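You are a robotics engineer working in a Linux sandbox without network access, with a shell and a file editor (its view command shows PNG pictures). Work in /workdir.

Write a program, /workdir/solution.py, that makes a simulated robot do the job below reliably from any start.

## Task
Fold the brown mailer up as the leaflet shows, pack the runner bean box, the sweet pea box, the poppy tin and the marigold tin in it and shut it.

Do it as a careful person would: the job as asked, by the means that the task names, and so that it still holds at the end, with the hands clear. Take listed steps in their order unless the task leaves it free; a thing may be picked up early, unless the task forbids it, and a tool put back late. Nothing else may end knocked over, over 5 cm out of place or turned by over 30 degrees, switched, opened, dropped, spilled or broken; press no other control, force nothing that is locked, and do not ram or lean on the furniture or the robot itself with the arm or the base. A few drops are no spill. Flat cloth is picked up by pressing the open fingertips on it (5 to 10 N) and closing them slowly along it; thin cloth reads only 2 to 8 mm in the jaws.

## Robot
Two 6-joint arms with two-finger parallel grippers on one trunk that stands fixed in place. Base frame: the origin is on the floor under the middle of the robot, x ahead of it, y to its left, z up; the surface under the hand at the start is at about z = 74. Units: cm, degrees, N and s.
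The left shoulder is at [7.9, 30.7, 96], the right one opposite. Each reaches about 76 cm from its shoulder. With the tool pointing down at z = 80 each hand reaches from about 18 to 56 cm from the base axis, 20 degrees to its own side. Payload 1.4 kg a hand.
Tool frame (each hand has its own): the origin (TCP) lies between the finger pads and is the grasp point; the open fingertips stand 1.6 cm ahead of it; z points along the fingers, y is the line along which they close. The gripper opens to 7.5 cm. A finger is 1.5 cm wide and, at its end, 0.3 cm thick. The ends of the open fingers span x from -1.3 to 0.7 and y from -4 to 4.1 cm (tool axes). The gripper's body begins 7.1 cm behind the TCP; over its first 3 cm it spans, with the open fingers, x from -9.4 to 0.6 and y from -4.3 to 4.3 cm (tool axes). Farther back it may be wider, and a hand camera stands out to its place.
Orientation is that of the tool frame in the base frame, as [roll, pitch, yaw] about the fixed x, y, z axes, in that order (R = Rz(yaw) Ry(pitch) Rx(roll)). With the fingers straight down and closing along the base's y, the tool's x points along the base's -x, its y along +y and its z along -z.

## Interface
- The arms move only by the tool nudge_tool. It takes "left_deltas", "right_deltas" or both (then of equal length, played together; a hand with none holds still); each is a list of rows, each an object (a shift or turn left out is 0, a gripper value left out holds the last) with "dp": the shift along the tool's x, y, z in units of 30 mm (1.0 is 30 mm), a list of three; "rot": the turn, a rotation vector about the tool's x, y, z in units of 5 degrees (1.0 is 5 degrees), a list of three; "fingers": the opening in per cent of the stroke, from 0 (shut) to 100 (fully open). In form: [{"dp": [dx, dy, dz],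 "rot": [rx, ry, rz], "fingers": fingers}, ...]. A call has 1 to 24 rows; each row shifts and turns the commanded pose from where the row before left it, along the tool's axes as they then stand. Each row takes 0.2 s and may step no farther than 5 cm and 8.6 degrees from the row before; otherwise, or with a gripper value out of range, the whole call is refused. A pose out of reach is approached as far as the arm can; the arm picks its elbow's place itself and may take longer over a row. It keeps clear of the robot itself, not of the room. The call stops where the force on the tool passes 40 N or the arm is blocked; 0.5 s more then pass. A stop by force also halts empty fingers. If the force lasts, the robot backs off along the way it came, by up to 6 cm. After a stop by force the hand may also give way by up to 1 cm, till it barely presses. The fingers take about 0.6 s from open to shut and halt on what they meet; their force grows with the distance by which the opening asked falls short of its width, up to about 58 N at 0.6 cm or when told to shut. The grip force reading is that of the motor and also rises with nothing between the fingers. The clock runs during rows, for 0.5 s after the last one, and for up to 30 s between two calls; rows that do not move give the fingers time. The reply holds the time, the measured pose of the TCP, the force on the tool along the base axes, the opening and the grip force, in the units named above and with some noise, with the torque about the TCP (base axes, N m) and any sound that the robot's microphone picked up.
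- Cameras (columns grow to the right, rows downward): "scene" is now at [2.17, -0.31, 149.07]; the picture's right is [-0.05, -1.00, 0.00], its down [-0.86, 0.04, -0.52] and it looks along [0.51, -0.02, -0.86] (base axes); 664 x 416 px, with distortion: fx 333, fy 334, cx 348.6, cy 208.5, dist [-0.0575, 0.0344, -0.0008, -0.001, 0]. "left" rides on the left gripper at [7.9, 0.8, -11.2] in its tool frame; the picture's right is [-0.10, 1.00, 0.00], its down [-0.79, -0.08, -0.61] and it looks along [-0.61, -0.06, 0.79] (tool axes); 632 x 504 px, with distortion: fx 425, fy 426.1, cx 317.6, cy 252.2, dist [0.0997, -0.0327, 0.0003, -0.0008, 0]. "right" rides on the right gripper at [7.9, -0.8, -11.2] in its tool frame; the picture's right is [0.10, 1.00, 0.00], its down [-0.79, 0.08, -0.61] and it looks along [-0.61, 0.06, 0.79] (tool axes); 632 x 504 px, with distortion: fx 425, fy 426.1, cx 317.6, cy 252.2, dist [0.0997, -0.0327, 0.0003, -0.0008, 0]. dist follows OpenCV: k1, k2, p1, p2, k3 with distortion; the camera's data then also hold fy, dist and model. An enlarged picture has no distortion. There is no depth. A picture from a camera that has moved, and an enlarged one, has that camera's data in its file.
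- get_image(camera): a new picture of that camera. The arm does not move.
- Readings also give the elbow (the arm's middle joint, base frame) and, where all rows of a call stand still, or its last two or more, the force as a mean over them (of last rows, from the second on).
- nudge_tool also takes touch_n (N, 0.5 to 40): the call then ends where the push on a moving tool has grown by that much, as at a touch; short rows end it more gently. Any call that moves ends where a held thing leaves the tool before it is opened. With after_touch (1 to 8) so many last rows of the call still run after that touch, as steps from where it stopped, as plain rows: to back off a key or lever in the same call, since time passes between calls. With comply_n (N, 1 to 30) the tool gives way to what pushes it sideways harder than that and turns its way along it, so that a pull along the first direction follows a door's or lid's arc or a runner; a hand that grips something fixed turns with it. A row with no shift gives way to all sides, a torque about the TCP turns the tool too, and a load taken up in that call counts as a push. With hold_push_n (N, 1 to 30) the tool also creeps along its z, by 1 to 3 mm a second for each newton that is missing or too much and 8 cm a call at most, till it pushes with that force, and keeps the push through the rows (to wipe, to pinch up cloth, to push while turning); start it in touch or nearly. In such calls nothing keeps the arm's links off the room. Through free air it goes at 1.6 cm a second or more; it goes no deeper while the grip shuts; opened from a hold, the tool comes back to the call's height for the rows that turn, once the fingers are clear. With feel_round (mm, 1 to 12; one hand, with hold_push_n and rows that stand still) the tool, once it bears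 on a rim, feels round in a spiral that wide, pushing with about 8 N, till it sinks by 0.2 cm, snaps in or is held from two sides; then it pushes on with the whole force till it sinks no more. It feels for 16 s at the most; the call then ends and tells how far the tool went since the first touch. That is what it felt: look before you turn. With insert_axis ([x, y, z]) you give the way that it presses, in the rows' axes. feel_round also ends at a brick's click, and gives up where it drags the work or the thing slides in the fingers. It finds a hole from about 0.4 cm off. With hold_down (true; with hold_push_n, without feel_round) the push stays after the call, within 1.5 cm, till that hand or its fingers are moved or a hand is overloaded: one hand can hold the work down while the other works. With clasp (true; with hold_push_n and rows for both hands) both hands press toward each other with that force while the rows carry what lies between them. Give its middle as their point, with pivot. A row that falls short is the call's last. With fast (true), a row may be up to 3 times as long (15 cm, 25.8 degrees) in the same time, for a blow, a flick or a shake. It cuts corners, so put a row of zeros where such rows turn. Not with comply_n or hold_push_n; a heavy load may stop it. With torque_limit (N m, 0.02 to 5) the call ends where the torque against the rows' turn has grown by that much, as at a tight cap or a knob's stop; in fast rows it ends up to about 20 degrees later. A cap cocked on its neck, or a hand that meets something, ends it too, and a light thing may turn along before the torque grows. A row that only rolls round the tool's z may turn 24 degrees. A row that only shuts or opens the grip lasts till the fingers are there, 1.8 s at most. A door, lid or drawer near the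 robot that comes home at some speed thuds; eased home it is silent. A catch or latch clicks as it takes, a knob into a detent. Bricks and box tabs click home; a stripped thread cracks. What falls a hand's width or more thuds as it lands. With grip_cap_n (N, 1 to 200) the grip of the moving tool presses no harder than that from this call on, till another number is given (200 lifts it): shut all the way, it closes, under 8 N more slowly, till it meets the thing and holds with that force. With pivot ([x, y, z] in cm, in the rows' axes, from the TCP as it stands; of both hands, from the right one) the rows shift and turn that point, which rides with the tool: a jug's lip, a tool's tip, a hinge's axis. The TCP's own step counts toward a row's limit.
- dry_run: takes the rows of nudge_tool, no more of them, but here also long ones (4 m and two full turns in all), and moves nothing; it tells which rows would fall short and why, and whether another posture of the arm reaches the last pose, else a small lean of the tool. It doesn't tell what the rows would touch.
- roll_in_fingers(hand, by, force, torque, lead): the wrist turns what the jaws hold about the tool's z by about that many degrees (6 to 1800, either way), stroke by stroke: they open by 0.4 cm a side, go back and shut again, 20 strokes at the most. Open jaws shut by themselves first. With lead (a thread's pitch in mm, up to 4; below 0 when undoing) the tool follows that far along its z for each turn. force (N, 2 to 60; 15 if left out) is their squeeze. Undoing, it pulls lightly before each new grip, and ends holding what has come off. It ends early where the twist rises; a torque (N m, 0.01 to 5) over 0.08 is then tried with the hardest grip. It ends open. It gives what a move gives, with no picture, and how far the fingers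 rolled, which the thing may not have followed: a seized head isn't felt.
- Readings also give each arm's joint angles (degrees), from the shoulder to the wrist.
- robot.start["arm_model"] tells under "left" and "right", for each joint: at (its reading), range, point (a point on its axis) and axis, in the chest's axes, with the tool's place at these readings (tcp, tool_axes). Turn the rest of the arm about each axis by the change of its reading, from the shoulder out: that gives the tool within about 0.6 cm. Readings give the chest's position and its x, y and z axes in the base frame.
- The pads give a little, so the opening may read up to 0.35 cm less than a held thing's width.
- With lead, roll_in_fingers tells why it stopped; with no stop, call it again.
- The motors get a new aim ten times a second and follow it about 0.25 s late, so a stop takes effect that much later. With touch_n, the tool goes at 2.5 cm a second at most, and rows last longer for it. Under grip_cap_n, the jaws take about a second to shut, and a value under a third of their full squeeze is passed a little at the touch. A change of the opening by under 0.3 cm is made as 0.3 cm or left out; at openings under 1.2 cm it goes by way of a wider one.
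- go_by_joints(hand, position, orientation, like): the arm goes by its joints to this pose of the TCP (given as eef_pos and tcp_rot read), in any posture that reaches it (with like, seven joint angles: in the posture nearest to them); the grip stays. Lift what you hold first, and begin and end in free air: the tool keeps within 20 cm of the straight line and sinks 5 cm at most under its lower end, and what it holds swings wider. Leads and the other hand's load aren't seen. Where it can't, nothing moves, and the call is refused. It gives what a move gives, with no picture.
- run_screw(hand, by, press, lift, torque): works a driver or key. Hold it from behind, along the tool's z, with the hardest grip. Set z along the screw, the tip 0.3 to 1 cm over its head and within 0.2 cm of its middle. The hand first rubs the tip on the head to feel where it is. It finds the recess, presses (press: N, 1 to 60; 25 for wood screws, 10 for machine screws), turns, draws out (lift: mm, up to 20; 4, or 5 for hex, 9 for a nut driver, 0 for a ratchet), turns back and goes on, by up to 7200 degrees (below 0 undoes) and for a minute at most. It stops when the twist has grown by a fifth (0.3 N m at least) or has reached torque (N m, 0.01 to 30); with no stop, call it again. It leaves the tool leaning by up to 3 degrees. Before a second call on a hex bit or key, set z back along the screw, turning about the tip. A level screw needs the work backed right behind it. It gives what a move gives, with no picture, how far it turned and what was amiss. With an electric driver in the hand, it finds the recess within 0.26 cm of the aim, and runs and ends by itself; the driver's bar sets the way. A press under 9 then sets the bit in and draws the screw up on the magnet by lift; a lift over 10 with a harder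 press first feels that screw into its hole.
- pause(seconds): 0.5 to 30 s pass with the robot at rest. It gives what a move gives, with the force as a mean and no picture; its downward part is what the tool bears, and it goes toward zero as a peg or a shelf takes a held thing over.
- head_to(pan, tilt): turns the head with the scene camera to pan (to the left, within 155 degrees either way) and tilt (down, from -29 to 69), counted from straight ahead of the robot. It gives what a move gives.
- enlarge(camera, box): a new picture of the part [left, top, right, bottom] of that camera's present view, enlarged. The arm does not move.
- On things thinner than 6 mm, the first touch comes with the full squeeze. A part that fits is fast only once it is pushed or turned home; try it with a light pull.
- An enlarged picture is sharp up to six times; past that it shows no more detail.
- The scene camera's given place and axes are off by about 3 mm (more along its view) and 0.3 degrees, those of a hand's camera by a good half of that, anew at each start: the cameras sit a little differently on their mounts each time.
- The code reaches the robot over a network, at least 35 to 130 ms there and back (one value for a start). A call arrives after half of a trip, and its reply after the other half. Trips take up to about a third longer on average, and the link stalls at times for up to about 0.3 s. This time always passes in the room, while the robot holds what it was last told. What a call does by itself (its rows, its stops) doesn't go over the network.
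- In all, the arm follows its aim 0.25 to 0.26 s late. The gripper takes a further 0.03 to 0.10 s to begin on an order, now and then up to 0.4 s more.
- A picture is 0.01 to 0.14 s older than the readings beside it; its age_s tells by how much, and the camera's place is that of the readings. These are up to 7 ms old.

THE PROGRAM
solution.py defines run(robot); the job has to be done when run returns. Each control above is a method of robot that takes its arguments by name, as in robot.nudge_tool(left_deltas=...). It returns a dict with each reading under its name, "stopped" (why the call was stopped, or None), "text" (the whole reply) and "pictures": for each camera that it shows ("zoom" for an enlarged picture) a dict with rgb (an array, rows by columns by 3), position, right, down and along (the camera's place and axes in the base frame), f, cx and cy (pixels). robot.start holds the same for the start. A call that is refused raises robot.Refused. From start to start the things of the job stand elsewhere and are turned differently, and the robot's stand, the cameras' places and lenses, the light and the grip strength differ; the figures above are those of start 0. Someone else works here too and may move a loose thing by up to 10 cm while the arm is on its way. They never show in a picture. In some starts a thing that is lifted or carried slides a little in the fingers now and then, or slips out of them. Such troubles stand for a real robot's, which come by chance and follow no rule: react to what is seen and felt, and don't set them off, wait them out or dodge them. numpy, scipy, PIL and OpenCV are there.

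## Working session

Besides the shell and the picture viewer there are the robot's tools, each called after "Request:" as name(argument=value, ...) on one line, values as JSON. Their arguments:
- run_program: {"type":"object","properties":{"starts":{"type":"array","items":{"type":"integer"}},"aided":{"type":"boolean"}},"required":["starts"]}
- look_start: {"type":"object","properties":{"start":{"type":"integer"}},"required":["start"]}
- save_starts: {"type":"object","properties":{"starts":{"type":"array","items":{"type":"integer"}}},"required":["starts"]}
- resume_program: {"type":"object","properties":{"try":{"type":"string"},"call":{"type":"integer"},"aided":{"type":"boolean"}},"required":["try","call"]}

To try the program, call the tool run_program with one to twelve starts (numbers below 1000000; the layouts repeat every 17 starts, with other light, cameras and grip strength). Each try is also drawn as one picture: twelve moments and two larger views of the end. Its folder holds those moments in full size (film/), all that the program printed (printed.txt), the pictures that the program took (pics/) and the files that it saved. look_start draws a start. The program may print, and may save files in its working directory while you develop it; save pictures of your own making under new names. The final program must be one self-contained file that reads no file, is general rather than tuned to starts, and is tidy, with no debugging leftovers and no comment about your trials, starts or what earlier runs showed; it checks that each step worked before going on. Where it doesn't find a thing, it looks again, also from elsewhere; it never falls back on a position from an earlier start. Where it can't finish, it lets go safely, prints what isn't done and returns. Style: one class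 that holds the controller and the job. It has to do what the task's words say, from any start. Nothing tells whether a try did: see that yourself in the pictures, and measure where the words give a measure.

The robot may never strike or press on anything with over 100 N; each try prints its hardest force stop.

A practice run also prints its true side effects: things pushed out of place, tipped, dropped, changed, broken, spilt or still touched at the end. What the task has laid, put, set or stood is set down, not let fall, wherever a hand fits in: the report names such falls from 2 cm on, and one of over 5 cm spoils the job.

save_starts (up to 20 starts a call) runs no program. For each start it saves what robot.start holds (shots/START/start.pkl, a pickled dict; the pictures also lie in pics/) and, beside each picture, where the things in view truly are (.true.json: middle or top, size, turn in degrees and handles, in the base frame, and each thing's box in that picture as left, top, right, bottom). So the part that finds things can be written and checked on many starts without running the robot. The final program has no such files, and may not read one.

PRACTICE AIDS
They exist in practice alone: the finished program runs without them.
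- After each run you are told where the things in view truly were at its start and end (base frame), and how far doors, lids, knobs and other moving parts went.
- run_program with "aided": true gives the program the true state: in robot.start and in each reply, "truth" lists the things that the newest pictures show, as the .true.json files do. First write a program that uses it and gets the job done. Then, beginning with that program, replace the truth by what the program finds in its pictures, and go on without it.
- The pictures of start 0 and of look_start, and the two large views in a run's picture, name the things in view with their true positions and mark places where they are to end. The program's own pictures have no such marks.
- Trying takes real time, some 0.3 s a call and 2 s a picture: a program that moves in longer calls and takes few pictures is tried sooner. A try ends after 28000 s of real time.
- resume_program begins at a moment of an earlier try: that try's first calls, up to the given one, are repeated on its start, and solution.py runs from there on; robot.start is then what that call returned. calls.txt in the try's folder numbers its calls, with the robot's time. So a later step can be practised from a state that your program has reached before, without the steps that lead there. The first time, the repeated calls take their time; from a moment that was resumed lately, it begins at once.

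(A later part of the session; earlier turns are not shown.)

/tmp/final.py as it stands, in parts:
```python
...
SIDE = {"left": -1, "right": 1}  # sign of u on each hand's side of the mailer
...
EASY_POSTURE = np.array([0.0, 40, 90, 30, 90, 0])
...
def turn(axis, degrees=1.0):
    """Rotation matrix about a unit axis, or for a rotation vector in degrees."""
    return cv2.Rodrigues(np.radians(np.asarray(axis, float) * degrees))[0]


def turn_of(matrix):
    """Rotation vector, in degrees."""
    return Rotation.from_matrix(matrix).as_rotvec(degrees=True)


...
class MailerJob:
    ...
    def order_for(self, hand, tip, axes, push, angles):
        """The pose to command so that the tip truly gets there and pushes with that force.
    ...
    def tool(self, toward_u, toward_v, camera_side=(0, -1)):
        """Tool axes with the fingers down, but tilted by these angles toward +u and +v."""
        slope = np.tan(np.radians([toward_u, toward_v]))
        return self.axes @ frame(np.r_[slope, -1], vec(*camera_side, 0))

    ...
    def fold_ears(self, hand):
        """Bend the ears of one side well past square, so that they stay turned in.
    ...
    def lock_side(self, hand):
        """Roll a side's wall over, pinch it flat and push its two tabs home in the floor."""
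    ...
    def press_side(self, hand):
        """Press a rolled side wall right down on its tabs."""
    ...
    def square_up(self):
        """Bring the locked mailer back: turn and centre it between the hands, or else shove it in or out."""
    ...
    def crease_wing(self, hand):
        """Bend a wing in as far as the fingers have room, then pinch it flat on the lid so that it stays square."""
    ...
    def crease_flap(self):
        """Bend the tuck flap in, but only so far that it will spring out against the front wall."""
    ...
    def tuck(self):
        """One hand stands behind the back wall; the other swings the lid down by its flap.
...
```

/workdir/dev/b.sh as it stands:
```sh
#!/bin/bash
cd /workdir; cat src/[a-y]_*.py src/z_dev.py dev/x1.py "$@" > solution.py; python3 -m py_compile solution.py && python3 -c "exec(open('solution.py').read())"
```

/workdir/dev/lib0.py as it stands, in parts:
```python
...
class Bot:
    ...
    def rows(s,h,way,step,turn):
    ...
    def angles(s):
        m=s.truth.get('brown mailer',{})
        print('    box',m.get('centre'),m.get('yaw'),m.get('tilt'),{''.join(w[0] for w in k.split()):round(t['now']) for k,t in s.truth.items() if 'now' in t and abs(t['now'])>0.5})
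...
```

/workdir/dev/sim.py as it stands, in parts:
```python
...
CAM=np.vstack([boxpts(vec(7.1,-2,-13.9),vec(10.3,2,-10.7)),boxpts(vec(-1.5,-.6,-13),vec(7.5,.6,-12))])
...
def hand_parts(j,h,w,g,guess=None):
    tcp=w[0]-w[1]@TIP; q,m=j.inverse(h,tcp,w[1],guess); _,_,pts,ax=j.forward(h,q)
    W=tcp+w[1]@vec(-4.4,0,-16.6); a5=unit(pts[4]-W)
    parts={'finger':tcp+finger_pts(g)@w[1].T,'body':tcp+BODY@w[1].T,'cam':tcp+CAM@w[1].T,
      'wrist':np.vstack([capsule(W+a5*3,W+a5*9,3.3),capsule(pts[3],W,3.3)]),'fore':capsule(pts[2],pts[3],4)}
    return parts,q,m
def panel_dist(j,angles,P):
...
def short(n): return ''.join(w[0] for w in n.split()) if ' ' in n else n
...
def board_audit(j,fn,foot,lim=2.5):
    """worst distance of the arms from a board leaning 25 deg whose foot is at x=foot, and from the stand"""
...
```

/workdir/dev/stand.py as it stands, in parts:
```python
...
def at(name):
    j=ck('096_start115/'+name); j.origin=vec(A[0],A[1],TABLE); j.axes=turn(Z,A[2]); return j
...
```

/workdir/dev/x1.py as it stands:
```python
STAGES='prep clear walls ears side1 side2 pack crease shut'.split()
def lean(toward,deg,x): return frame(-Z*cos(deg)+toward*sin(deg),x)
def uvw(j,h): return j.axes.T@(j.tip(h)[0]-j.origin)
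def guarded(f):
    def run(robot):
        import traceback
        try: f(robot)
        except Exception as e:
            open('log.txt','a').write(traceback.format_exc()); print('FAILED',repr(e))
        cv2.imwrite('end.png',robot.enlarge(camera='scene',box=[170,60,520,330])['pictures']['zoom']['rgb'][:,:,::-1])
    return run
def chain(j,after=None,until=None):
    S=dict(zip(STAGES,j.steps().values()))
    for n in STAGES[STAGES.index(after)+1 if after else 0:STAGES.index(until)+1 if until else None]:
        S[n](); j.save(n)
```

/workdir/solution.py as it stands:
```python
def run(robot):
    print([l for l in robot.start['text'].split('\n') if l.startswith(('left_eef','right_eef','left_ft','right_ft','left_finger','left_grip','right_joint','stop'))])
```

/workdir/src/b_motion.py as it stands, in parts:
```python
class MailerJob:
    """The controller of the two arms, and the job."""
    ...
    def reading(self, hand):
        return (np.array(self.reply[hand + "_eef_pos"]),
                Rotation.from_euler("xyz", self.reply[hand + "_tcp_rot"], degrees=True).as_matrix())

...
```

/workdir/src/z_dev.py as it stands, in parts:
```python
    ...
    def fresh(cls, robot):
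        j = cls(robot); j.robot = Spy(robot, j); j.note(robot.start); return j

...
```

Request:
resume_program(try="095_start116", call=228)

```text
start 116: the program ran to its end; ended at 560 s after 0 calls; force stops 0; side effects: seed mailer is still touched; seed mailer left side is still touched; seed mailer left inner is still touched; picture: runs/100_start116/film.png
truly, at the start (base frame, cm): brown mailer middle [41.6, -19.6, 74.1], turned 13.0 degrees; runner bean box middle [59.2, 8.7, 75.0], turned -46.0 degrees; brown mailer inside top [41.5, -19.2, 74.3], turned 13.0 degrees; sweet pea box middle [47.4, 26.3, 74.9], turned 68.0 degrees; poppy tin middle [43.5, -49.5, 74.8], turned 111.0 degrees; marigold tin middle [37.0, -38.8, 74.8], turned -14.0 degrees; brown mailer left front ear middle [31.5, -30.5, 74.1], turned to -0.0 degrees (shut 90.0, open 0.0); brown mailer front wall middle [43.5, -27.9, 74.1], turned to 0.0 degrees (shut 90.0, open 0.0); brown mailer left outer wall middle [28.9, -22.5, 74.1], turned to -0.0 degrees (shut 90.0, open 0.0); brown mailer left wall top middle [25.8, -23.2, 74.1], turned to -0.0 degrees (shut 90.0, open 0.0); brown mailer left inner wall middle [22.7, -23.9, 74.1], turned to -0.0 degrees (shut 90.0, open 0.0); brown mailer left back ear middle [27.8, -14.1, 74.1], turned to 0.0 degrees (shut 90.0, open 0.0); brown mailer right front ear middle [55.4, -25.2, 74.1], turned to -0.0 degrees (shut 90.0, open 0.0); brown mailer back wall middle [39.7, -11.3, 74.1], turned to -0.0 degrees (shut 90.0, open 0.0); brown mailer right outer wall middle [54.3, -16.8, 74.1], turned to -0.0 degrees (shut 90.0, open 0.0); brown mailer right wall top middle [57.5, -16.1, 74.1], turned to 0.0 degrees (shut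 90.0, open 0.0)
truly, at the end (base frame, cm): brown mailer middle [41.0, -4.2, 74.1], turned -87.0 degrees; runner bean box middle [53.9, 40.8, 75.0], turned 13.0 degrees; brown mailer inside top [41.4, -4.2, 74.3], turned -87.0 degrees; sweet pea box middle [40.2, 39.1, 74.9], turned 15.0 degrees; marigold tin middle [30.4, -54.6, 74.8], turned -46.0 degrees; brown mailer left inner wall middle [40.6, 3.9, 77.3], turned to 55.4 degrees (shut 90.0, open 0.0); brown mailer left outer wall middle [40.5, 5.8, 77.1], turned to 90.4 degrees (shut 90.0, open 0.0); brown mailer left wall top middle [40.5, 5.5, 79.9], turned to 98.6 degrees (shut 90.0, open 0.0); brown mailer front wall middle [35.3, -4.5, 77.0], turned to 88.7 degrees (shut 90.0, open 0.0); brown mailer back wall middle [46.8, -3.9, 77.1], turned to 88.0 degrees (shut 90.0, open 0.0); brown mailer right inner wall middle [41.5, -13.6, 77.2], turned to 96.1 degrees (shut 90.0, open 0.0); brown mailer right outer wall middle [41.5, -14.3, 77.1], turned to 89.5 degrees (shut 90.0, open 0.0); brown mailer right wall top middle [41.5, -14.0, 80.0], turned to 83.1 degrees (shut 90.0, open 0.0); brown mailer left lid wing middle [46.6, 7.1, 85.5], turned to 0.8 degrees (shut 90.0, open 0.0); brown mailer lid middle [47.1, -3.9, 85.4], turned to -0.8 degrees (shut 90.0, open 0.0); brown mailer right lid wing middle [47.7, -15.0, 85.5], turned to 0.2 degrees (shut 90.0, open 0.0)
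truly, parts that move: brown mailer left front ear turns from 90 (shut) to 0 (open) degrees: -0 at the start, -14.5 to 172 on the way, 93.2 at the end; brown mailer front wall turns from 90 (shut) to 0 (open) degrees: 0 at the start, 0 to 143.2 on the way, 88.7 at the end; brown mailer left outer wall turns from 90 (shut) to 0 (open) degrees: -0 at the start, -0 to 90.5 on the way, 90.4 at the end; brown mailer left wall top turns from 90 (shut) to 0 (open) degrees: -0 at the start, -0 to 99 on the way, 98.6 at the end; brown mailer left inner wall turns from 90 (shut) to 0 (open) degrees: -0 at the start, -0 to 55.4 on the way, 55.4 at the end; brown mailer left back ear turns from 90 (shut) to 0 (open) degrees: 0 at the start, -21 to 154.9 on the way, 92.1 at the end; brown mailer right front ear turns from 90 (shut) to 0 (open) degrees: -0 at the start, -11.9 to 167.5 on the way, 89.5 at the end; brown mailer back wall turns from 90 (shut) to 0 (open) degrees: -0 at the start, -0 to 145.2 on the way, 88 at the end
['left_eef_pos: [39.56, 3.68, 76.99]', 'left_ft_force: [0.3, 1.2, 3.7]', 'left_finger_gap: 3.26', 'left_gripper_force: 1.7', 'right_eef_pos: [38.11, -4.03, 76.23]', 'right_ft_force: [-2.6, -5.4, 20.2]', 'right_joint angles: [29.8, 33.3, 0.0, 128.1, -17.8, 76.1, 37.2]']
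```

```bash
cd /workdir && python3 dev/final.py && cat dev/lib.py | head -40 && cat > dev/pin1.py <<'E'
import sys
sys.argv=['x','38.3','4.2','-90']
exec(open('/workdir/dev/stand.py').read().split("if __name__")[0])
for name,hand,u,v,F in (('walls','left',-2,-2.4,16),('walls','right',2,-2.4,16),('ears','left',1,-.7,22),('side1','right',-1,-.7,22)):
    j=at(name); print(name,hand,{k:round(a) for k,a in j.angles.items() if k in('front','back','lid')})
    for lean,k in ((27,0),(22,0),(27,.3),(27,.6),(22,.3),(22,.6),(27,-.3),(27,-.6),(22,-.3),(22,-.6)):
        axes=j.tool(-30*SIDE[hand],lean,(k*SIDE[hand],-1)); tip=j.at(u,v,.5)
        (tcp,ax),q=j.order_for(hand,tip,axes,-F*Z,EASY_POSTURE)
        p=tcp+CAM@ax.T; d=np.hypot(np.maximum(p[:,0]-15.4,0),np.maximum(np.abs(p[:,2]-85)-5.5,0)).min()
        parts,q2,m=hand_parts(j,hand,(tip,axes),0,q)
        ang=dict(j.angles,back=88)
        s=' '.join('%s/%s %.1f'%(kk,short(n),dd) for kk,P in parts.items() for n,dd in panel_dist(j,ang,P).items() if dd<2.5 and not(kk=='finger' and n=='floor'))
        print('  ',lean,k,'stand %.1f'%d,'real %.1f'%np.hypot(np.maximum(parts['cam'][:,0]-15.4,0),np.maximum(np.abs(parts['cam'][:,2]-85)-5.5,0)).min(),q.round(),'m%.0f'%m,s)
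E
OMP_NUM_THREADS=1 python3 dev/pin1.py
```

```text
unused globals/methods ['run']
unused attrs set() unknown attrs set()
1898 lines; long: []
"""offline access to the src chunks"""
import glob,pickle,sys
src=''.join(open(f).read() for f in sorted(glob.glob('/workdir/src/[a-y]_*.py')))+open('/workdir/src/z_dev.py').read()+open('/workdir/dev/x1.py').read()
exec(compile(src,'all','exec'))
class Fake:
    class Refused(Exception): pass
    def __init__(s,start): s.start=start
def start(n): return pickle.load(open(f'/workdir/shots/{n}/start.pkl','rb'))
def ck(path): return MailerJob.load(Fake(None),path)
walls left {'front': 82, 'back': 82, 'lid': 0}
   27 0 stand 0.1 real 4.6 [ 29.  29. 139. -25.  79.  38.] m36 finger/front -0.2 finger/lfe 1.8 body/front -0.6 body/lfe -0.6
   22 0 stand 1.4 real 5.4 [ 28.  30. 135. -18.  75.  36.] m40 finger/front 0.4 finger/lid 2.3 finger/lfe 1.8 finger/lw 2.4 body/front 0.1 body/lid 2.5 body/lfe 0.1 body/lw 2.4 wrist/flap 1.9
   27 0.3 stand 0.0 real 4.5 [ 31.  28. 138. -24.  80.  23.] m37 finger/front 0.1 finger/lfe 1.7 body/front 0.4 body/lfe 0.6
   27 0.6 stand 0.4 real 5.2 [ 34.  27. 138. -23.  81.   9.] m37 finger/front -0.5 finger/lfe 2.0 body/front 0.8 body/lfe 1.6
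   22 0.3 stand 1.3 real 5.3 [ 30.  29. 134. -16.  76.  22.] m41 finger/front 0.6 finger/lid 2.1 finger/lfe 1.9 body/front 1.0 body/lid 1.7 body/lfe 1.2 body/lw 1.7 wrist/flap 2.0
   22 0.6 stand 1.7 real 5.9 [ 32.  28. 134. -16.  77.   8.] m41 finger/front 0.0 finger/lid 2.4 finger/lfe 2.3 body/front 1.3 body/lid 1.7 body/lfe 2.1 wrist/flap 2.5
   27 -0.3 stand 0.1 real 4.4 [ 28.  30. 141. -27.  78.  52.] m35 finger/front -0.8 finger/lfe 1.8 body/front -1.6 body/lfe -0.4
   27 -0.6 stand 0.6 real 4.8 [ 27.  30. 142. -29.  78.  63.] m34 finger/front -1.1 finger/lfe 1.6 body/front -2.1 body/lfe -0.7
   22 -0.3 stand 1.4 real 5.3 [ 27.  30. 136. -19.  75.  50.] m39 finger/front -0.1 finger/lid 2.1 finger/lfe 1.9 body/front -0.9 body/lid 1.8 body/lfe 0.0 body/lw 2.5 wrist/lid 2.3 wrist/flap 2.0
   22 -0.6 stand 1.8 real 5.6 [ 26.  31. 138. -21.  74.  61.] m38 finger/front -0.4 finger/lid 2.2 finger/lfe 1.8 finger/lw 2.3 body/front -1.7 body/lid 1.6 body/lfe 0.0 body/lw 1.9 wrist/lid 2.4
walls right {'front': 82, 'back': 82, 'lid': 0}
   27 0 stand 0.8 real 4.6 [ 41.  36. 125. -17.  84.  47.] m48 finger/front -0.2 finger/rfe 1.8 body/front -0.6 body/rfe -0.6
   22 0 stand 2.1 real 5.4 [ 39.  37. 121. -11.  79.  45.] m52 finger/front 0.4 finger/lid 2.3 finger/rfe 1.8 finger/rw 2.4 body/front 0.1 body/lid 2.5 body/rfe 0.1 body/rw 2.4 wrist/flap 2.4
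   27 0.3 stand 0.8 real 4.5 [ 42.  35. 123. -15.  85.  31.] m50 finger/front 0.1 finger/rfe 1.7 body/front 0.4 body/rfe 0.6
   27 0.6 stand 1.5 real 5.2 [ 44.  35. 122. -14.  86.  16.] m51 finger/front -0.5 finger/rfe 2.0 body/front 0.8 body/rfe 1.6
   22 0.3 stand 2.1 real 5.3 [ 41.  36. 120.  -9.  80.  30.] m53 finger/front 0.6 finger/lid 2.1 finger/rfe 1.9 body/front 1.0 body/lid 1.7 body/rfe 1.2 body/rw 1.7
   22 0.6 stand 2.7 real 5.9 [ 42.  36. 119.  -8.  81.  16.] m54 finger/front 0.0 finger/lid 2.4 finger/rfe 2.3 body/front 1.3 body/lid 1.7 body/rfe 2.1
   27 -0.3 stand 0.6 real 4.4 [ 40.  36. 127. -19.  83.  61.] m46 finger/front -0.8 finger/rfe 1.8 body/front -1.6 body/rfe -0.4
   27 -0.6 stand 1.0 real 4.8 [ 39.  36. 128. -21.  83.  72.] m43 finger/front -1.1 finger/rfe 1.6 body/front -2.1 body/rfe -0.7
   22 -0.3 stand 1.9 real 5.3 [ 38.  37. 123. -13.  79.  59.] m50 finger/front -0.1 finger/lid 2.1 finger/rfe 1.9 body/front -0.9 body/lid 1.8 body/rfe 0.0 body/rw 2.5
   22 -0.6 stand 2.2 real 5.6 [ 38.  37. 125. -14.  79.  70.] m45 finger/front -0.4 finger/lid 2.2 finger/rfe 1.8 finger/rw 2.3 body/front -1.7 body/lid 1.6 body/rfe 0.0 body/rw 1.9
ears left {'front': 76, 'back': 69, 'lid': 0}
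   27 0 stand 0.0 real 6.3 [ 33.  32. 132. -22.  81.  41.] m44 finger/front 1.9 finger/back 2.1 finger/lid 1.4 body/front 1.3 body/lid 1.6 body/lfe 1.5 body/lbe 2.5 body/lw 1.7 wrist/flap 1.8
   22 0 stand 1.4 real 7.1 [ 31.  33. 128. -15.  77.  39.] m48 finger/back 1.3 finger/lid 0.6 body/front 2.1 body/back 2.1 body/lid 0.7 body/lfe 1.5 body/lbe 2.3 body/lw 0.9 wrist/lid 1.8 wrist/flap 0.1
   27 0.3 stand 0.0 real 6.2 [ 34.  32. 131. -20.  82.  26.] m45 finger/front 2.1 finger/lid 1.2 body/front 2.2 body/lid 0.9 body/lfe 1.5 body/lw 2.5 wrist/flap 2.0
   27 0.6 stand 0.3 real 6.9 [ 36.  31. 130. -19.  83.  11.] m45 finger/front 1.5 finger/lid 1.6 body/front 1.8 body/lid 1.0 body/lfe 1.8
   22 0.3 stand 1.3 real 7.0 [ 33.  33. 127. -13.  78.  24.] m49 finger/back 2.1 finger/lid 0.4 body/lid -0.0 body/lfe 1.5 body/lw 1.8 wrist/lid 2.4 wrist/flap 0.3
   22 0.6 stand 1.7 real 7.6 [ 34.  32. 126. -13.  79.  10.] m49 finger/front 2.1 finger/lid 0.7 body/front 2.4 body/lid -0.0 body/lfe 1.7 wrist/flap 0.8
   27 -0.3 stand 0.0 real 6.1 [ 31.  33. 133. -23.  80.  55.] m42 finger/front 1.4 finger/back 2.2 finger/lid 1.1 finger/lbe 1.9 body/front 0.4 body/lid 1.0 body/lfe 0.7 body/lbe 1.2 body/lw 2.5 wrist/flap 1.8
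   27 -0.6 stand 0.3 real 6.5 [ 31.  33. 135. -25.  80.  66.] m41 finger/front 1.0 finger/back 2.3 finger/lid 1.3 finger/lfe 1.5 finger/lbe 0.6 body/front -0.3 body/lid 0.9 body/lfe -0.3 body/lbe 1.2 wrist/flap 2.1
   22 -0.3 stand 1.3 real 7.0 [ 30.  34. 129. -16.  76.  53.] m46 finger/front 2.0 finger/back 1.4 finger/lid 0.4 finger/lbe 2.0 finger/lw 2.1 body/front 1.1 body/back 2.0 body/lid 0.1 body/lfe 0.8 body/lbe 0.7 body/lw 1.6 wrist/lid 1.3 wrist/flap 0.2
   22 -0.6 stand 1.7 real 7.3 [ 29.  34. 131. -18.  76.  64.] m45 finger/front 1.7 finger/back 1.5 finger/lid 0.5 finger/lfe 1.9 finger/lbe 0.5 finger/lw 2.4 body/front 0.5 body/back 2.4 body/lid -0.1 body/lfe -0.0 body/lbe 0.6 body/lw 1.9 wrist/lid 1.0 wrist/flap 0.4 wrist/lw 2.1
side1 right {'front': 89, 'back': 90, 'lid': -2}
   27 0 stand 0.9 real 6.3 [ 42.  40. 116. -12.  85.  48.] m57 finger/front 0.7 finger/back 2.1 finger/lid 1.5 body/front 0.1 body/lid 1.7 body/rfe 2.3 body/rw 1.8 body/ro 2.4 body/rt 1.8 body/ri 1.8
   22 0 stand 2.2 real 7.1 [ 41.  41. 112.  -6.  80.  46.] m61 finger/front 1.3 finger/back 1.3 finger/lid 0.7 body/front 0.9 body/back 2.1 body/lid 0.8 body/rfe 2.3 body/rbe 2.4 body/rw 1.0 body/ro 2.4 body/rt 1.8 body/ri 1.8 wrist/flap 1.2
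   27 0.3 stand 0.9 real 6.2 [ 44.  40. 114. -10.  86.  32.] m59 finger/front 0.9 finger/lid 1.3 body/front 1.1 body/lid 1.1 body/rfe 2.2 body/ro 2.4 body/rt 1.8 body/ri 1.8
   27 0.6 stand 1.6 real 6.9 [ 45.  40. 113.  -9.  86.  17.] m60 finger/front 0.3 finger/lid 1.7 body/front 1.1 body/lid 1.2 body/rt 2.1 body/ri 2.1
   22 0.3 stand 2.3 real 7.0 [ 42.  41. 110.  -5.  81.  31.] m63 finger/front 1.4 finger/back 2.1 finger/lid 0.5 body/front 1.8 body/lid 0.1 body/rfe 2.2 body/rw 1.9 body/ro 2.4 body/rt 1.8 body/ri 1.8 wrist/flap 1.4
   22 0.6 stand 2.9 real 7.6 [ 44.  41. 109.  -4.  82.  17.] m64 finger/front 0.9 finger/lid 0.9 body/front 1.7 body/lid 0.2 body/rt 2.0 body/ri 2.0 wrist/flap 2.0
   27 -0.3 stand 0.8 real 6.1 [ 42.  40. 118. -14.  84.  62.] m53 finger/front 0.2 finger/back 2.2 finger/lid 1.2 finger/rbe 2.1 finger/ro 2.2 finger/rt 1.6 finger/ri 1.6 body/front -0.9 body/lid 1.2 body/rfe 1.6 body/rbe 1.1 body/ro 0.6 body/rt 0.3 body/ri 0.3
   27 -0.6 stand 1.0 real 6.5 [ 41.  40. 119. -16.  84.  74.] m42 finger/front -0.2 finger/back 2.3 finger/lid 1.3 finger/rfe 2.5 finger/rbe 0.8 finger/ro 0.7 finger/rt 0.1 finger/ri 0.1 body/front -1.5 body/lid 1.0 body/rfe 0.6 body/rbe 1.1 body/ro -1.2 body/rt -0.8 body/ri -1.9
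   22 -0.3 stand 2.0 real 7.0 [ 40.  41. 114.  -8.  80.  60.] m55 finger/front 0.8 finger/back 1.4 finger/lid 0.5 finger/rbe 2.1 finger/rw 2.1 finger/ro 2.2 finger/rt 1.6 finger/ri 1.6 body/front -0.0 body/back 2.0 body/lid 0.3 body/rfe 1.9 body/rbe 0.7 body/rw 1.7 body/ro 0.5 body/rt 0.2 body/ri 0.2 wrist/lid 2.3 wrist/flap 1.2
   22 -0.6 stand 2.3 real 7.3 [ 40.  41. 116. -10.  80.  72.] m44 finger/front 0.4 finger/back 1.5 finger/lid 0.5 finger/rbe 0.7 finger/rw 2.5 finger/ro 0.8 finger/rt 0.2 finger/ri 0.2 body/front -0.7 body/back 2.4 body/lid 0.1 body/rfe 1.0 body/rbe 0.5 body/rw 1.9 body/ro -1.4 body/rt -0.8 body/ri -2.0 wrist/lid 2.2 wrist/flap 1.5
```

```bash
cd /workdir && cat > dev/pin2.py <<'E'
import sys
X0=sys.argv[1]; sys.argv=['x',X0,'4.2','-90']
exec(open('/workdir/dev/stand.py').read().split("if __name__")[0])
def prep(name):
    j=at(name); j.lag=lambda h:np.zeros(3); j.gap=lambda h:.3 if 'grip_card' in [f.function for f in inspect.stack()[:3]] else 1.; j.clicks=2; j.dev_route=lambda *a:None; return j
j=at('walls'); print(j.leaflet.round(1).tolist(), j.top.round(1).tolist())
for name,label,fn in (('walls','ears r',lambda:j.fold_ears('right')),('walls','ears l',lambda:j.fold_ears('left')),('ears','lock r',lambda:j.lock_side('right')),('side1','lock l',lambda:j.lock_side('left')),
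                ('side1','press',lambda:j.press_side('right')),('side2','wing',lambda:j.crease_wing('left')),('side2','wing r',lambda:j.crease_wing('right')),('side2','flap',lambda:j.crease_flap()),('side2','tuck',lambda:j.tuck()),('side2','square',lambda:j.square_up())):
    j=prep(name); print(label); board_audit(j,fn,57,lim=3)
E
OMP_NUM_THREADS=1 python3 dev/pin2.py 40.3 | grep -v "stand\b.*XX" | cut -c1-190; grep -n "LOOK" runs/096_start115/log.txt | cut -c1-110 | head -20
```

```text
[[79.0, 48.0], [77.5, 47.5], [75.0, 46.5], [60.5, 40.5], [57.0, 39.0], [57.0, 34.5], [57.5, 17.5], [58.5, -3.0], [71.0, -3.5], [79.0, -3.5]] [[82.5, -28.0], [82.0, 56.0], [81.5, 66.0], [79.0
ears r
  > self.go({hand: self.way_to(hand, first.tip + clear + 8 * Z, first.axes | r board 0.3@24/26
  > self.go({hand: [behind(a, np.clip(a / 10, 0, 2.3)) for a in (start, 25 | r board 2.3@1/10
ears l
  > self.go({hand: self.way_to(hand, first.tip + clear + 8 * Z, first.axes | l board 0.9@16/18
  > self.go({hand: [behind(a, np.clip(a / 10, 0, 2.3)) for a in (start, 25 | l board 2.9@1/10
lock r
  > self.go({hand: self.way_to(hand, self.at(side * 19, 3, 7), back(0).axe | r board -0.8@20/22
  > self.go({hand: [back(70), back(92, 3.5)]}, step=1) | r board 1.6@1/3
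  > self.go({hand: [back(90), back(70)]}, step=0.5) | r board 1.6@3/3
  > self.go({hand: [back(65, u=16), (self.at(side * 17, -4, 9), front(0).a | r board 1.2@2/18
lock l
press
wing
wing r
flap
tuck
  > self.go({"right": self.way_to("right", stop(u=16, v=7).tip + 5 * Z, st | r board -1.1@21/27
  > self.go({"left": [flap(lid, angle, opening, press)], "right": [stop(pu | r board 1.3@1/3
  > self.go({"left": [flap(lid, angle, opening, press)], "right": [stop(pu | r board 1.3@1/2
  > self.go({"left": [flap(lid, angle, opening, press)], "right": [stop(pu | r board 1.3@1/2
  > self.go({"left": [flap(lid, angle, opening, press)], "right": [stop(pu | r board 1.3@1/1
  > self.go({"left": [flap(lid, 112, 4.1, press)], "right": [stop(4)]}, st | r board 1.3@1/1
  > self.go({"left": [flap(lid, 112, 4.1, press)], "right": [stop(4)]}, st | r board 1.3@1/1
  > self.go({"left": [flap(lid, 112, 4.1, press)], "right": [stop(4)]}, st | r board 1.3@1/1
  > self.go({"left": [flap(lid, 112, 4.1, press)], "right": [stop(4)]}, st | r board 1.3@1/1
  > self.go({"left": [flap(lid, 112, 4.1, press)], "right": [stop(4)]}, st | r board 1.3@1/1
  > self.go({"left": [flap(lid, 112, 4.1, press)], "right": [stop(4)]}, st | r board 1.3@1/1
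  > self.go({"left": [top(72, 4, 4.2), top(74, 4)], "right": [stop(2), sto | r board 1.3@1/5
  > self.go({"left": [top(90, 0), top(50, 0), (self.at(0, -4, 23), None)], | r board -1.1@11/16
square
  > self.go({hand: self.way_to(hand, *approach(side)[0][:3]) for hand, sid | l board -3.3@17/17, r board -3.5@15/17
  > self.go({hand: approach(side)[1:] for hand, side in SIDE.items()}, ste | l board -3.2@1/6, r board -3.3@1/6
  > self.go({hand: approach(side)[::-1] for hand, side in SIDE.items()}, s | l board -1.5@7/7, r board -1.6@7/7
25:[226/127] LOOK1 32.8 7.2/179 front:85 back:84 mis 0.000 | err -0.1 0.3/-0 
27:[248/133] LOOK2 37.9 3.6/-101 front:83 back:84 lbe:-7 rbe:-6 mis 0.000 | err 0.4 0.2/1 
29:[269/139] LOOK3 38.6 3.5/-90 front:82 back:82 lbe:-8 rbe:-8 mis 0.000 | err 0.4 0.1/1 
36:[338/154] LOOK4 38.9 3.4/-89 front:72 back:69 lbe:-8 rfe:98 rbe:92 mis 0.000 | err 0.4 0.0/0 
42:[408/170] LOOK5 39.3 3.5/-91 front:76 back:69 lfe:102 lbe:94 rfe:99 rbe:93 mis 0.000 | err 0.4 0.0/0 
58:[481/207] LOOK6 39.0 3.2/-91 front:87 back:86 lfe:106 lbe:94 rfe:96 rbe:94 ro:89 rt:85 ri:93 mis 0.000 | er
60:[502/212] LOOK7 39.1 3.2/-90 front:89 back:90 lfe:105 lbe:93 mis 0.000 | err 0.3 0.1/1 
74:[560/242] LOOK8 39.2 3.0/-90 front:89 back:90 lfe:90 lbe:97 lo:90 lt:86 li:93 mis 0.000 | err 0.4 0.1/1 lt:
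76:[577/247] LOOK9 39.2 3.0/-90 front:89 back:90 mis 0.000 | err 0.3 -0.0/1 
```

```bash
cd /workdir && cat > dev/e50.py <<'E'
CAMP=np.array([*product((7.1,10.3),(-2,2),(-13.9,-10.7))])
@guarded
def run(robot):
    j=MailerJob.fresh(robot); j.axes=turn(Z,-90)
    for hand,u,v,F,lean_,k,y in (('left',-2,-2.4,16,27,0,4.2),('right',2,-2.4,16,27,0,4.2),('left',1,-.7,22,27,0,4.2),('right',-1,-.7,22,27,0,-4),('left',-2,-2.4,16,24,.5,4.2),('left',1,-.7,22,24,.5,-4)):
        out=[]
        for x in np.arange(40,35.4,-.5):
            j.origin=vec(x,y,TABLE)
            axes=j.tool(-30*SIDE[hand],lean_,(k*SIDE[hand],-1))
            (tcp,ax),q=j.order_for(hand,j.at(u,v,.5),axes,-F*Z,EASY_POSTURE)
            p=tcp+CAMP@ax.T; d=p[:,0].min()-15.4
            last,la=j.reading(hand); rows=[]
            for t,a in ((tcp+vec(8,0,4),ax),(tcp,ax)):
                rows.append({'dp':(la.T@(t-last)/3).tolist(),'rot':(turn_of(la.T@a)/5).tolist()}); last,la=t,a
            r=robot.dry_run(**{hand+'_deltas':rows})['text']
            m=re.search(r'by ([\d.]+) cm',r)
            out.append('%.1f:%.1f%s'%(x,d,'*'+m[1] if m and 'body' in r else '?' if m else ''))
        print(hand,F,lean_,k,*out)
    print(r[-400:])
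E
dev/b.sh dev/e50.py
```

```text
(no output)
```

Request:
run_program(starts=[13], aided=true)

```text
start 13: the program ran to its end; ended at 7 s after 61 calls; force stops 0; side effects: none; picture: runs/101_start13/film.png
truly, at the start (base frame, cm): brown mailer middle [27.0, 11.5, 74.1], turned -123.0 degrees; runner bean box middle [42.6, 44.3, 75.0], turned -136.0 degrees; brown mailer inside top [27.3, 11.3, 74.3], turned -123.0 degrees; sweet pea box middle [31.2, 42.4, 74.9], turned -174.0 degrees; poppy tin middle [41.3, -24.1, 74.8], turned -62.0 degrees; marigold tin middle [23.2, -31.4, 74.8], turned -159.0 degrees; brown mailer right back ear middle [27.4, -3.3, 74.1], turned to 0.0 degrees (shut 90.0, open 0.0); brown mailer right outer wall middle [19.9, 0.6, 74.1], turned to -0.0 degrees (shut 90.0, open 0.0); brown mailer right lid wing middle [35.2, -7.1, 74.1], turned to 0.0 degrees (shut 90.0, open 0.0); brown mailer right wall top middle [18.1, -2.1, 74.1], turned to 0.0 degrees (shut 90.0, open 0.0); brown mailer right inner wall middle [16.4, -4.8, 74.1], turned to 0.0 degrees (shut 90.0, open 0.0); brown mailer back wall middle [34.2, 6.8, 74.1], turned to -0.0 degrees (shut 90.0, open 0.0); brown mailer left front ear middle [26.6, 26.4, 74.1], turned to -0.0 degrees (shut 90.0, open 0.0); brown mailer lid middle [41.2, 2.3, 74.1], turned to -0.0 degrees (shut 90.0, open 0.0); brown mailer left outer wall middle [34.1, 22.4, 74.1], turned to -0.0 degrees (shut 90.0, open 0.0); brown mailer left wall top middle [35.8, 25.1, 74.1], turned to 0.0 degrees (shut 90.0, open 0.0)
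truly, at the end (base frame, cm): brown mailer middle [27.0, 11.5, 74.1], turned -123.0 degrees; runner bean box middle [42.6, 44.3, 75.0], turned -136.0 degrees; brown mailer inside top [27.3, 11.3, 74.3], turned -123.0 degrees; sweet pea box middle [31.2, 42.4, 74.9], turned -174.0 degrees; poppy tin middle [41.3, -24.1, 74.8], turned -62.0 degrees; marigold tin middle [23.2, -31.4, 74.8], turned -159.0 degrees; brown mailer right back ear middle [27.4, -3.3, 74.1], turned to 0.0 degrees (shut 90.0, open 0.0); brown mailer right outer wall middle [19.9, 0.6, 74.1], turned to -0.0 degrees (shut 90.0, open 0.0); brown mailer right lid wing middle [35.2, -7.1, 74.1], turned to 0.0 degrees (shut 90.0, open 0.0); brown mailer right wall top middle [18.1, -2.1, 74.1], turned to 0.0 degrees (shut 90.0, open 0.0); brown mailer right inner wall middle [16.4, -4.8, 74.1], turned to 0.0 degrees (shut 90.0, open 0.0); brown mailer back wall middle [34.2, 6.8, 74.1], turned to -0.0 degrees (shut 90.0, open 0.0); brown mailer left front ear middle [26.6, 26.4, 74.1], turned to -0.0 degrees (shut 90.0, open 0.0); brown mailer lid middle [41.2, 2.3, 74.1], turned to -0.0 degrees (shut 90.0, open 0.0); brown mailer left outer wall middle [34.1, 22.4, 74.1], turned to -0.0 degrees (shut 90.0, open 0.0); brown mailer left wall top middle [35.8, 25.1, 74.1], turned to 0.0 degrees (shut 90.0, open 0.0)
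truly, parts that move: brown mailer right back ear turns from 90 (shut) to 0 (open) degrees: 0 at the start, 0 to 0 on the way, 0 at the end; brown mailer right outer wall turns from 90 (shut) to 0 (open) degrees: -0 at the start, -0 to -0 on the way, -0 at the end; brown mailer right lid wing turns from 90 (shut) to 0 (open) degrees: 0 at the start, 0 to 0 on the way, 0 at the end; brown mailer right wall top turns from 90 (shut) to 0 (open) degrees: 0 at the start, 0 to 0 on the way, 0 at the end; brown mailer right inner wall turns from 90 (shut) to 0 (open) degrees: 0 at the start, 0 to 0 on the way, 0 at the end; brown mailer back wall turns from 90 (shut) to 0 (open) degrees: -0 at the start, -0 to -0 on the way, -0 at the end; brown mailer left front ear turns from 90 (shut) to 0 (open) degrees: -0 at the start, -0 to -0 on the way, -0 at the end; brown mailer lid turns from 90 (shut) to 0 (open) degrees: -0 at the start, -0 to -0 on the way, -0 at the end
left 16 27 0 40.0:1.9 39.5:1.4 39.0:1.0 38.5:0.5 38.0:0.0 37.5:-0.5*0.8 37.0:-0.9*1.5 36.5:-1.4*2.0 36.0:-1.9*2.5 35.5:-2.3*3.0
right 16 27 0 40.0:1.9 39.5:1.5 39.0:1.0 38.5:0.5 38.0:0.1 37.5:-0.4*1.1 37.0:-0.8*1.8 36.5:-1.3*2.2 36.0:-1.8*2.7 35.5:-2.2*3.3
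left 22 27 0 40.0:1.7 39.5:1.2 39.0:0.8 38.5:0.3 38.0:-0.1*0.6 37.5:-0.6*1.1 37.0:-1.0*1.7 36.5:-1.5*2.2 36.0:-1.9*2.6 35.5:-2.4*3.2
right 22 27 0 40.0:1.7 39.5:1.2 39.0:0.8 38.5:0.3 38.0:-0.1*0.7 37.5:-0.6*1.5 37.0:-1.0*2.0 36.5:-1.5*2.6 36.0:-1.9*3.0 35.5:-2.4*3.5
left 16 24 0.5 40.0:2.8 39.5:2.3 39.0:1.8 38.5:1.4 38.0:0.9 37.5:0.4 37.0:-0.0 36.5:-0.5*0.4 36.0:-1.0*0.9 35.5:-1.4*1.5
left 22 24 0.5 40.0:2.9 39.5:2.5 39.0:2.0 38.5:1.6 38.0:1.1 37.5:0.7 37.0:0.2 36.5:-0.2 36.0:-0.6 35.5:-1.1*0.4
left hand would fall short: row 2 (row 2: the arm would meet the robot's body; short by 0.4 cm and 0.0 degrees; no clear posture reaches the last pose from here; it does with the tool turned by [-14.0, 6.0, -2.0] degrees about the base axes)
```

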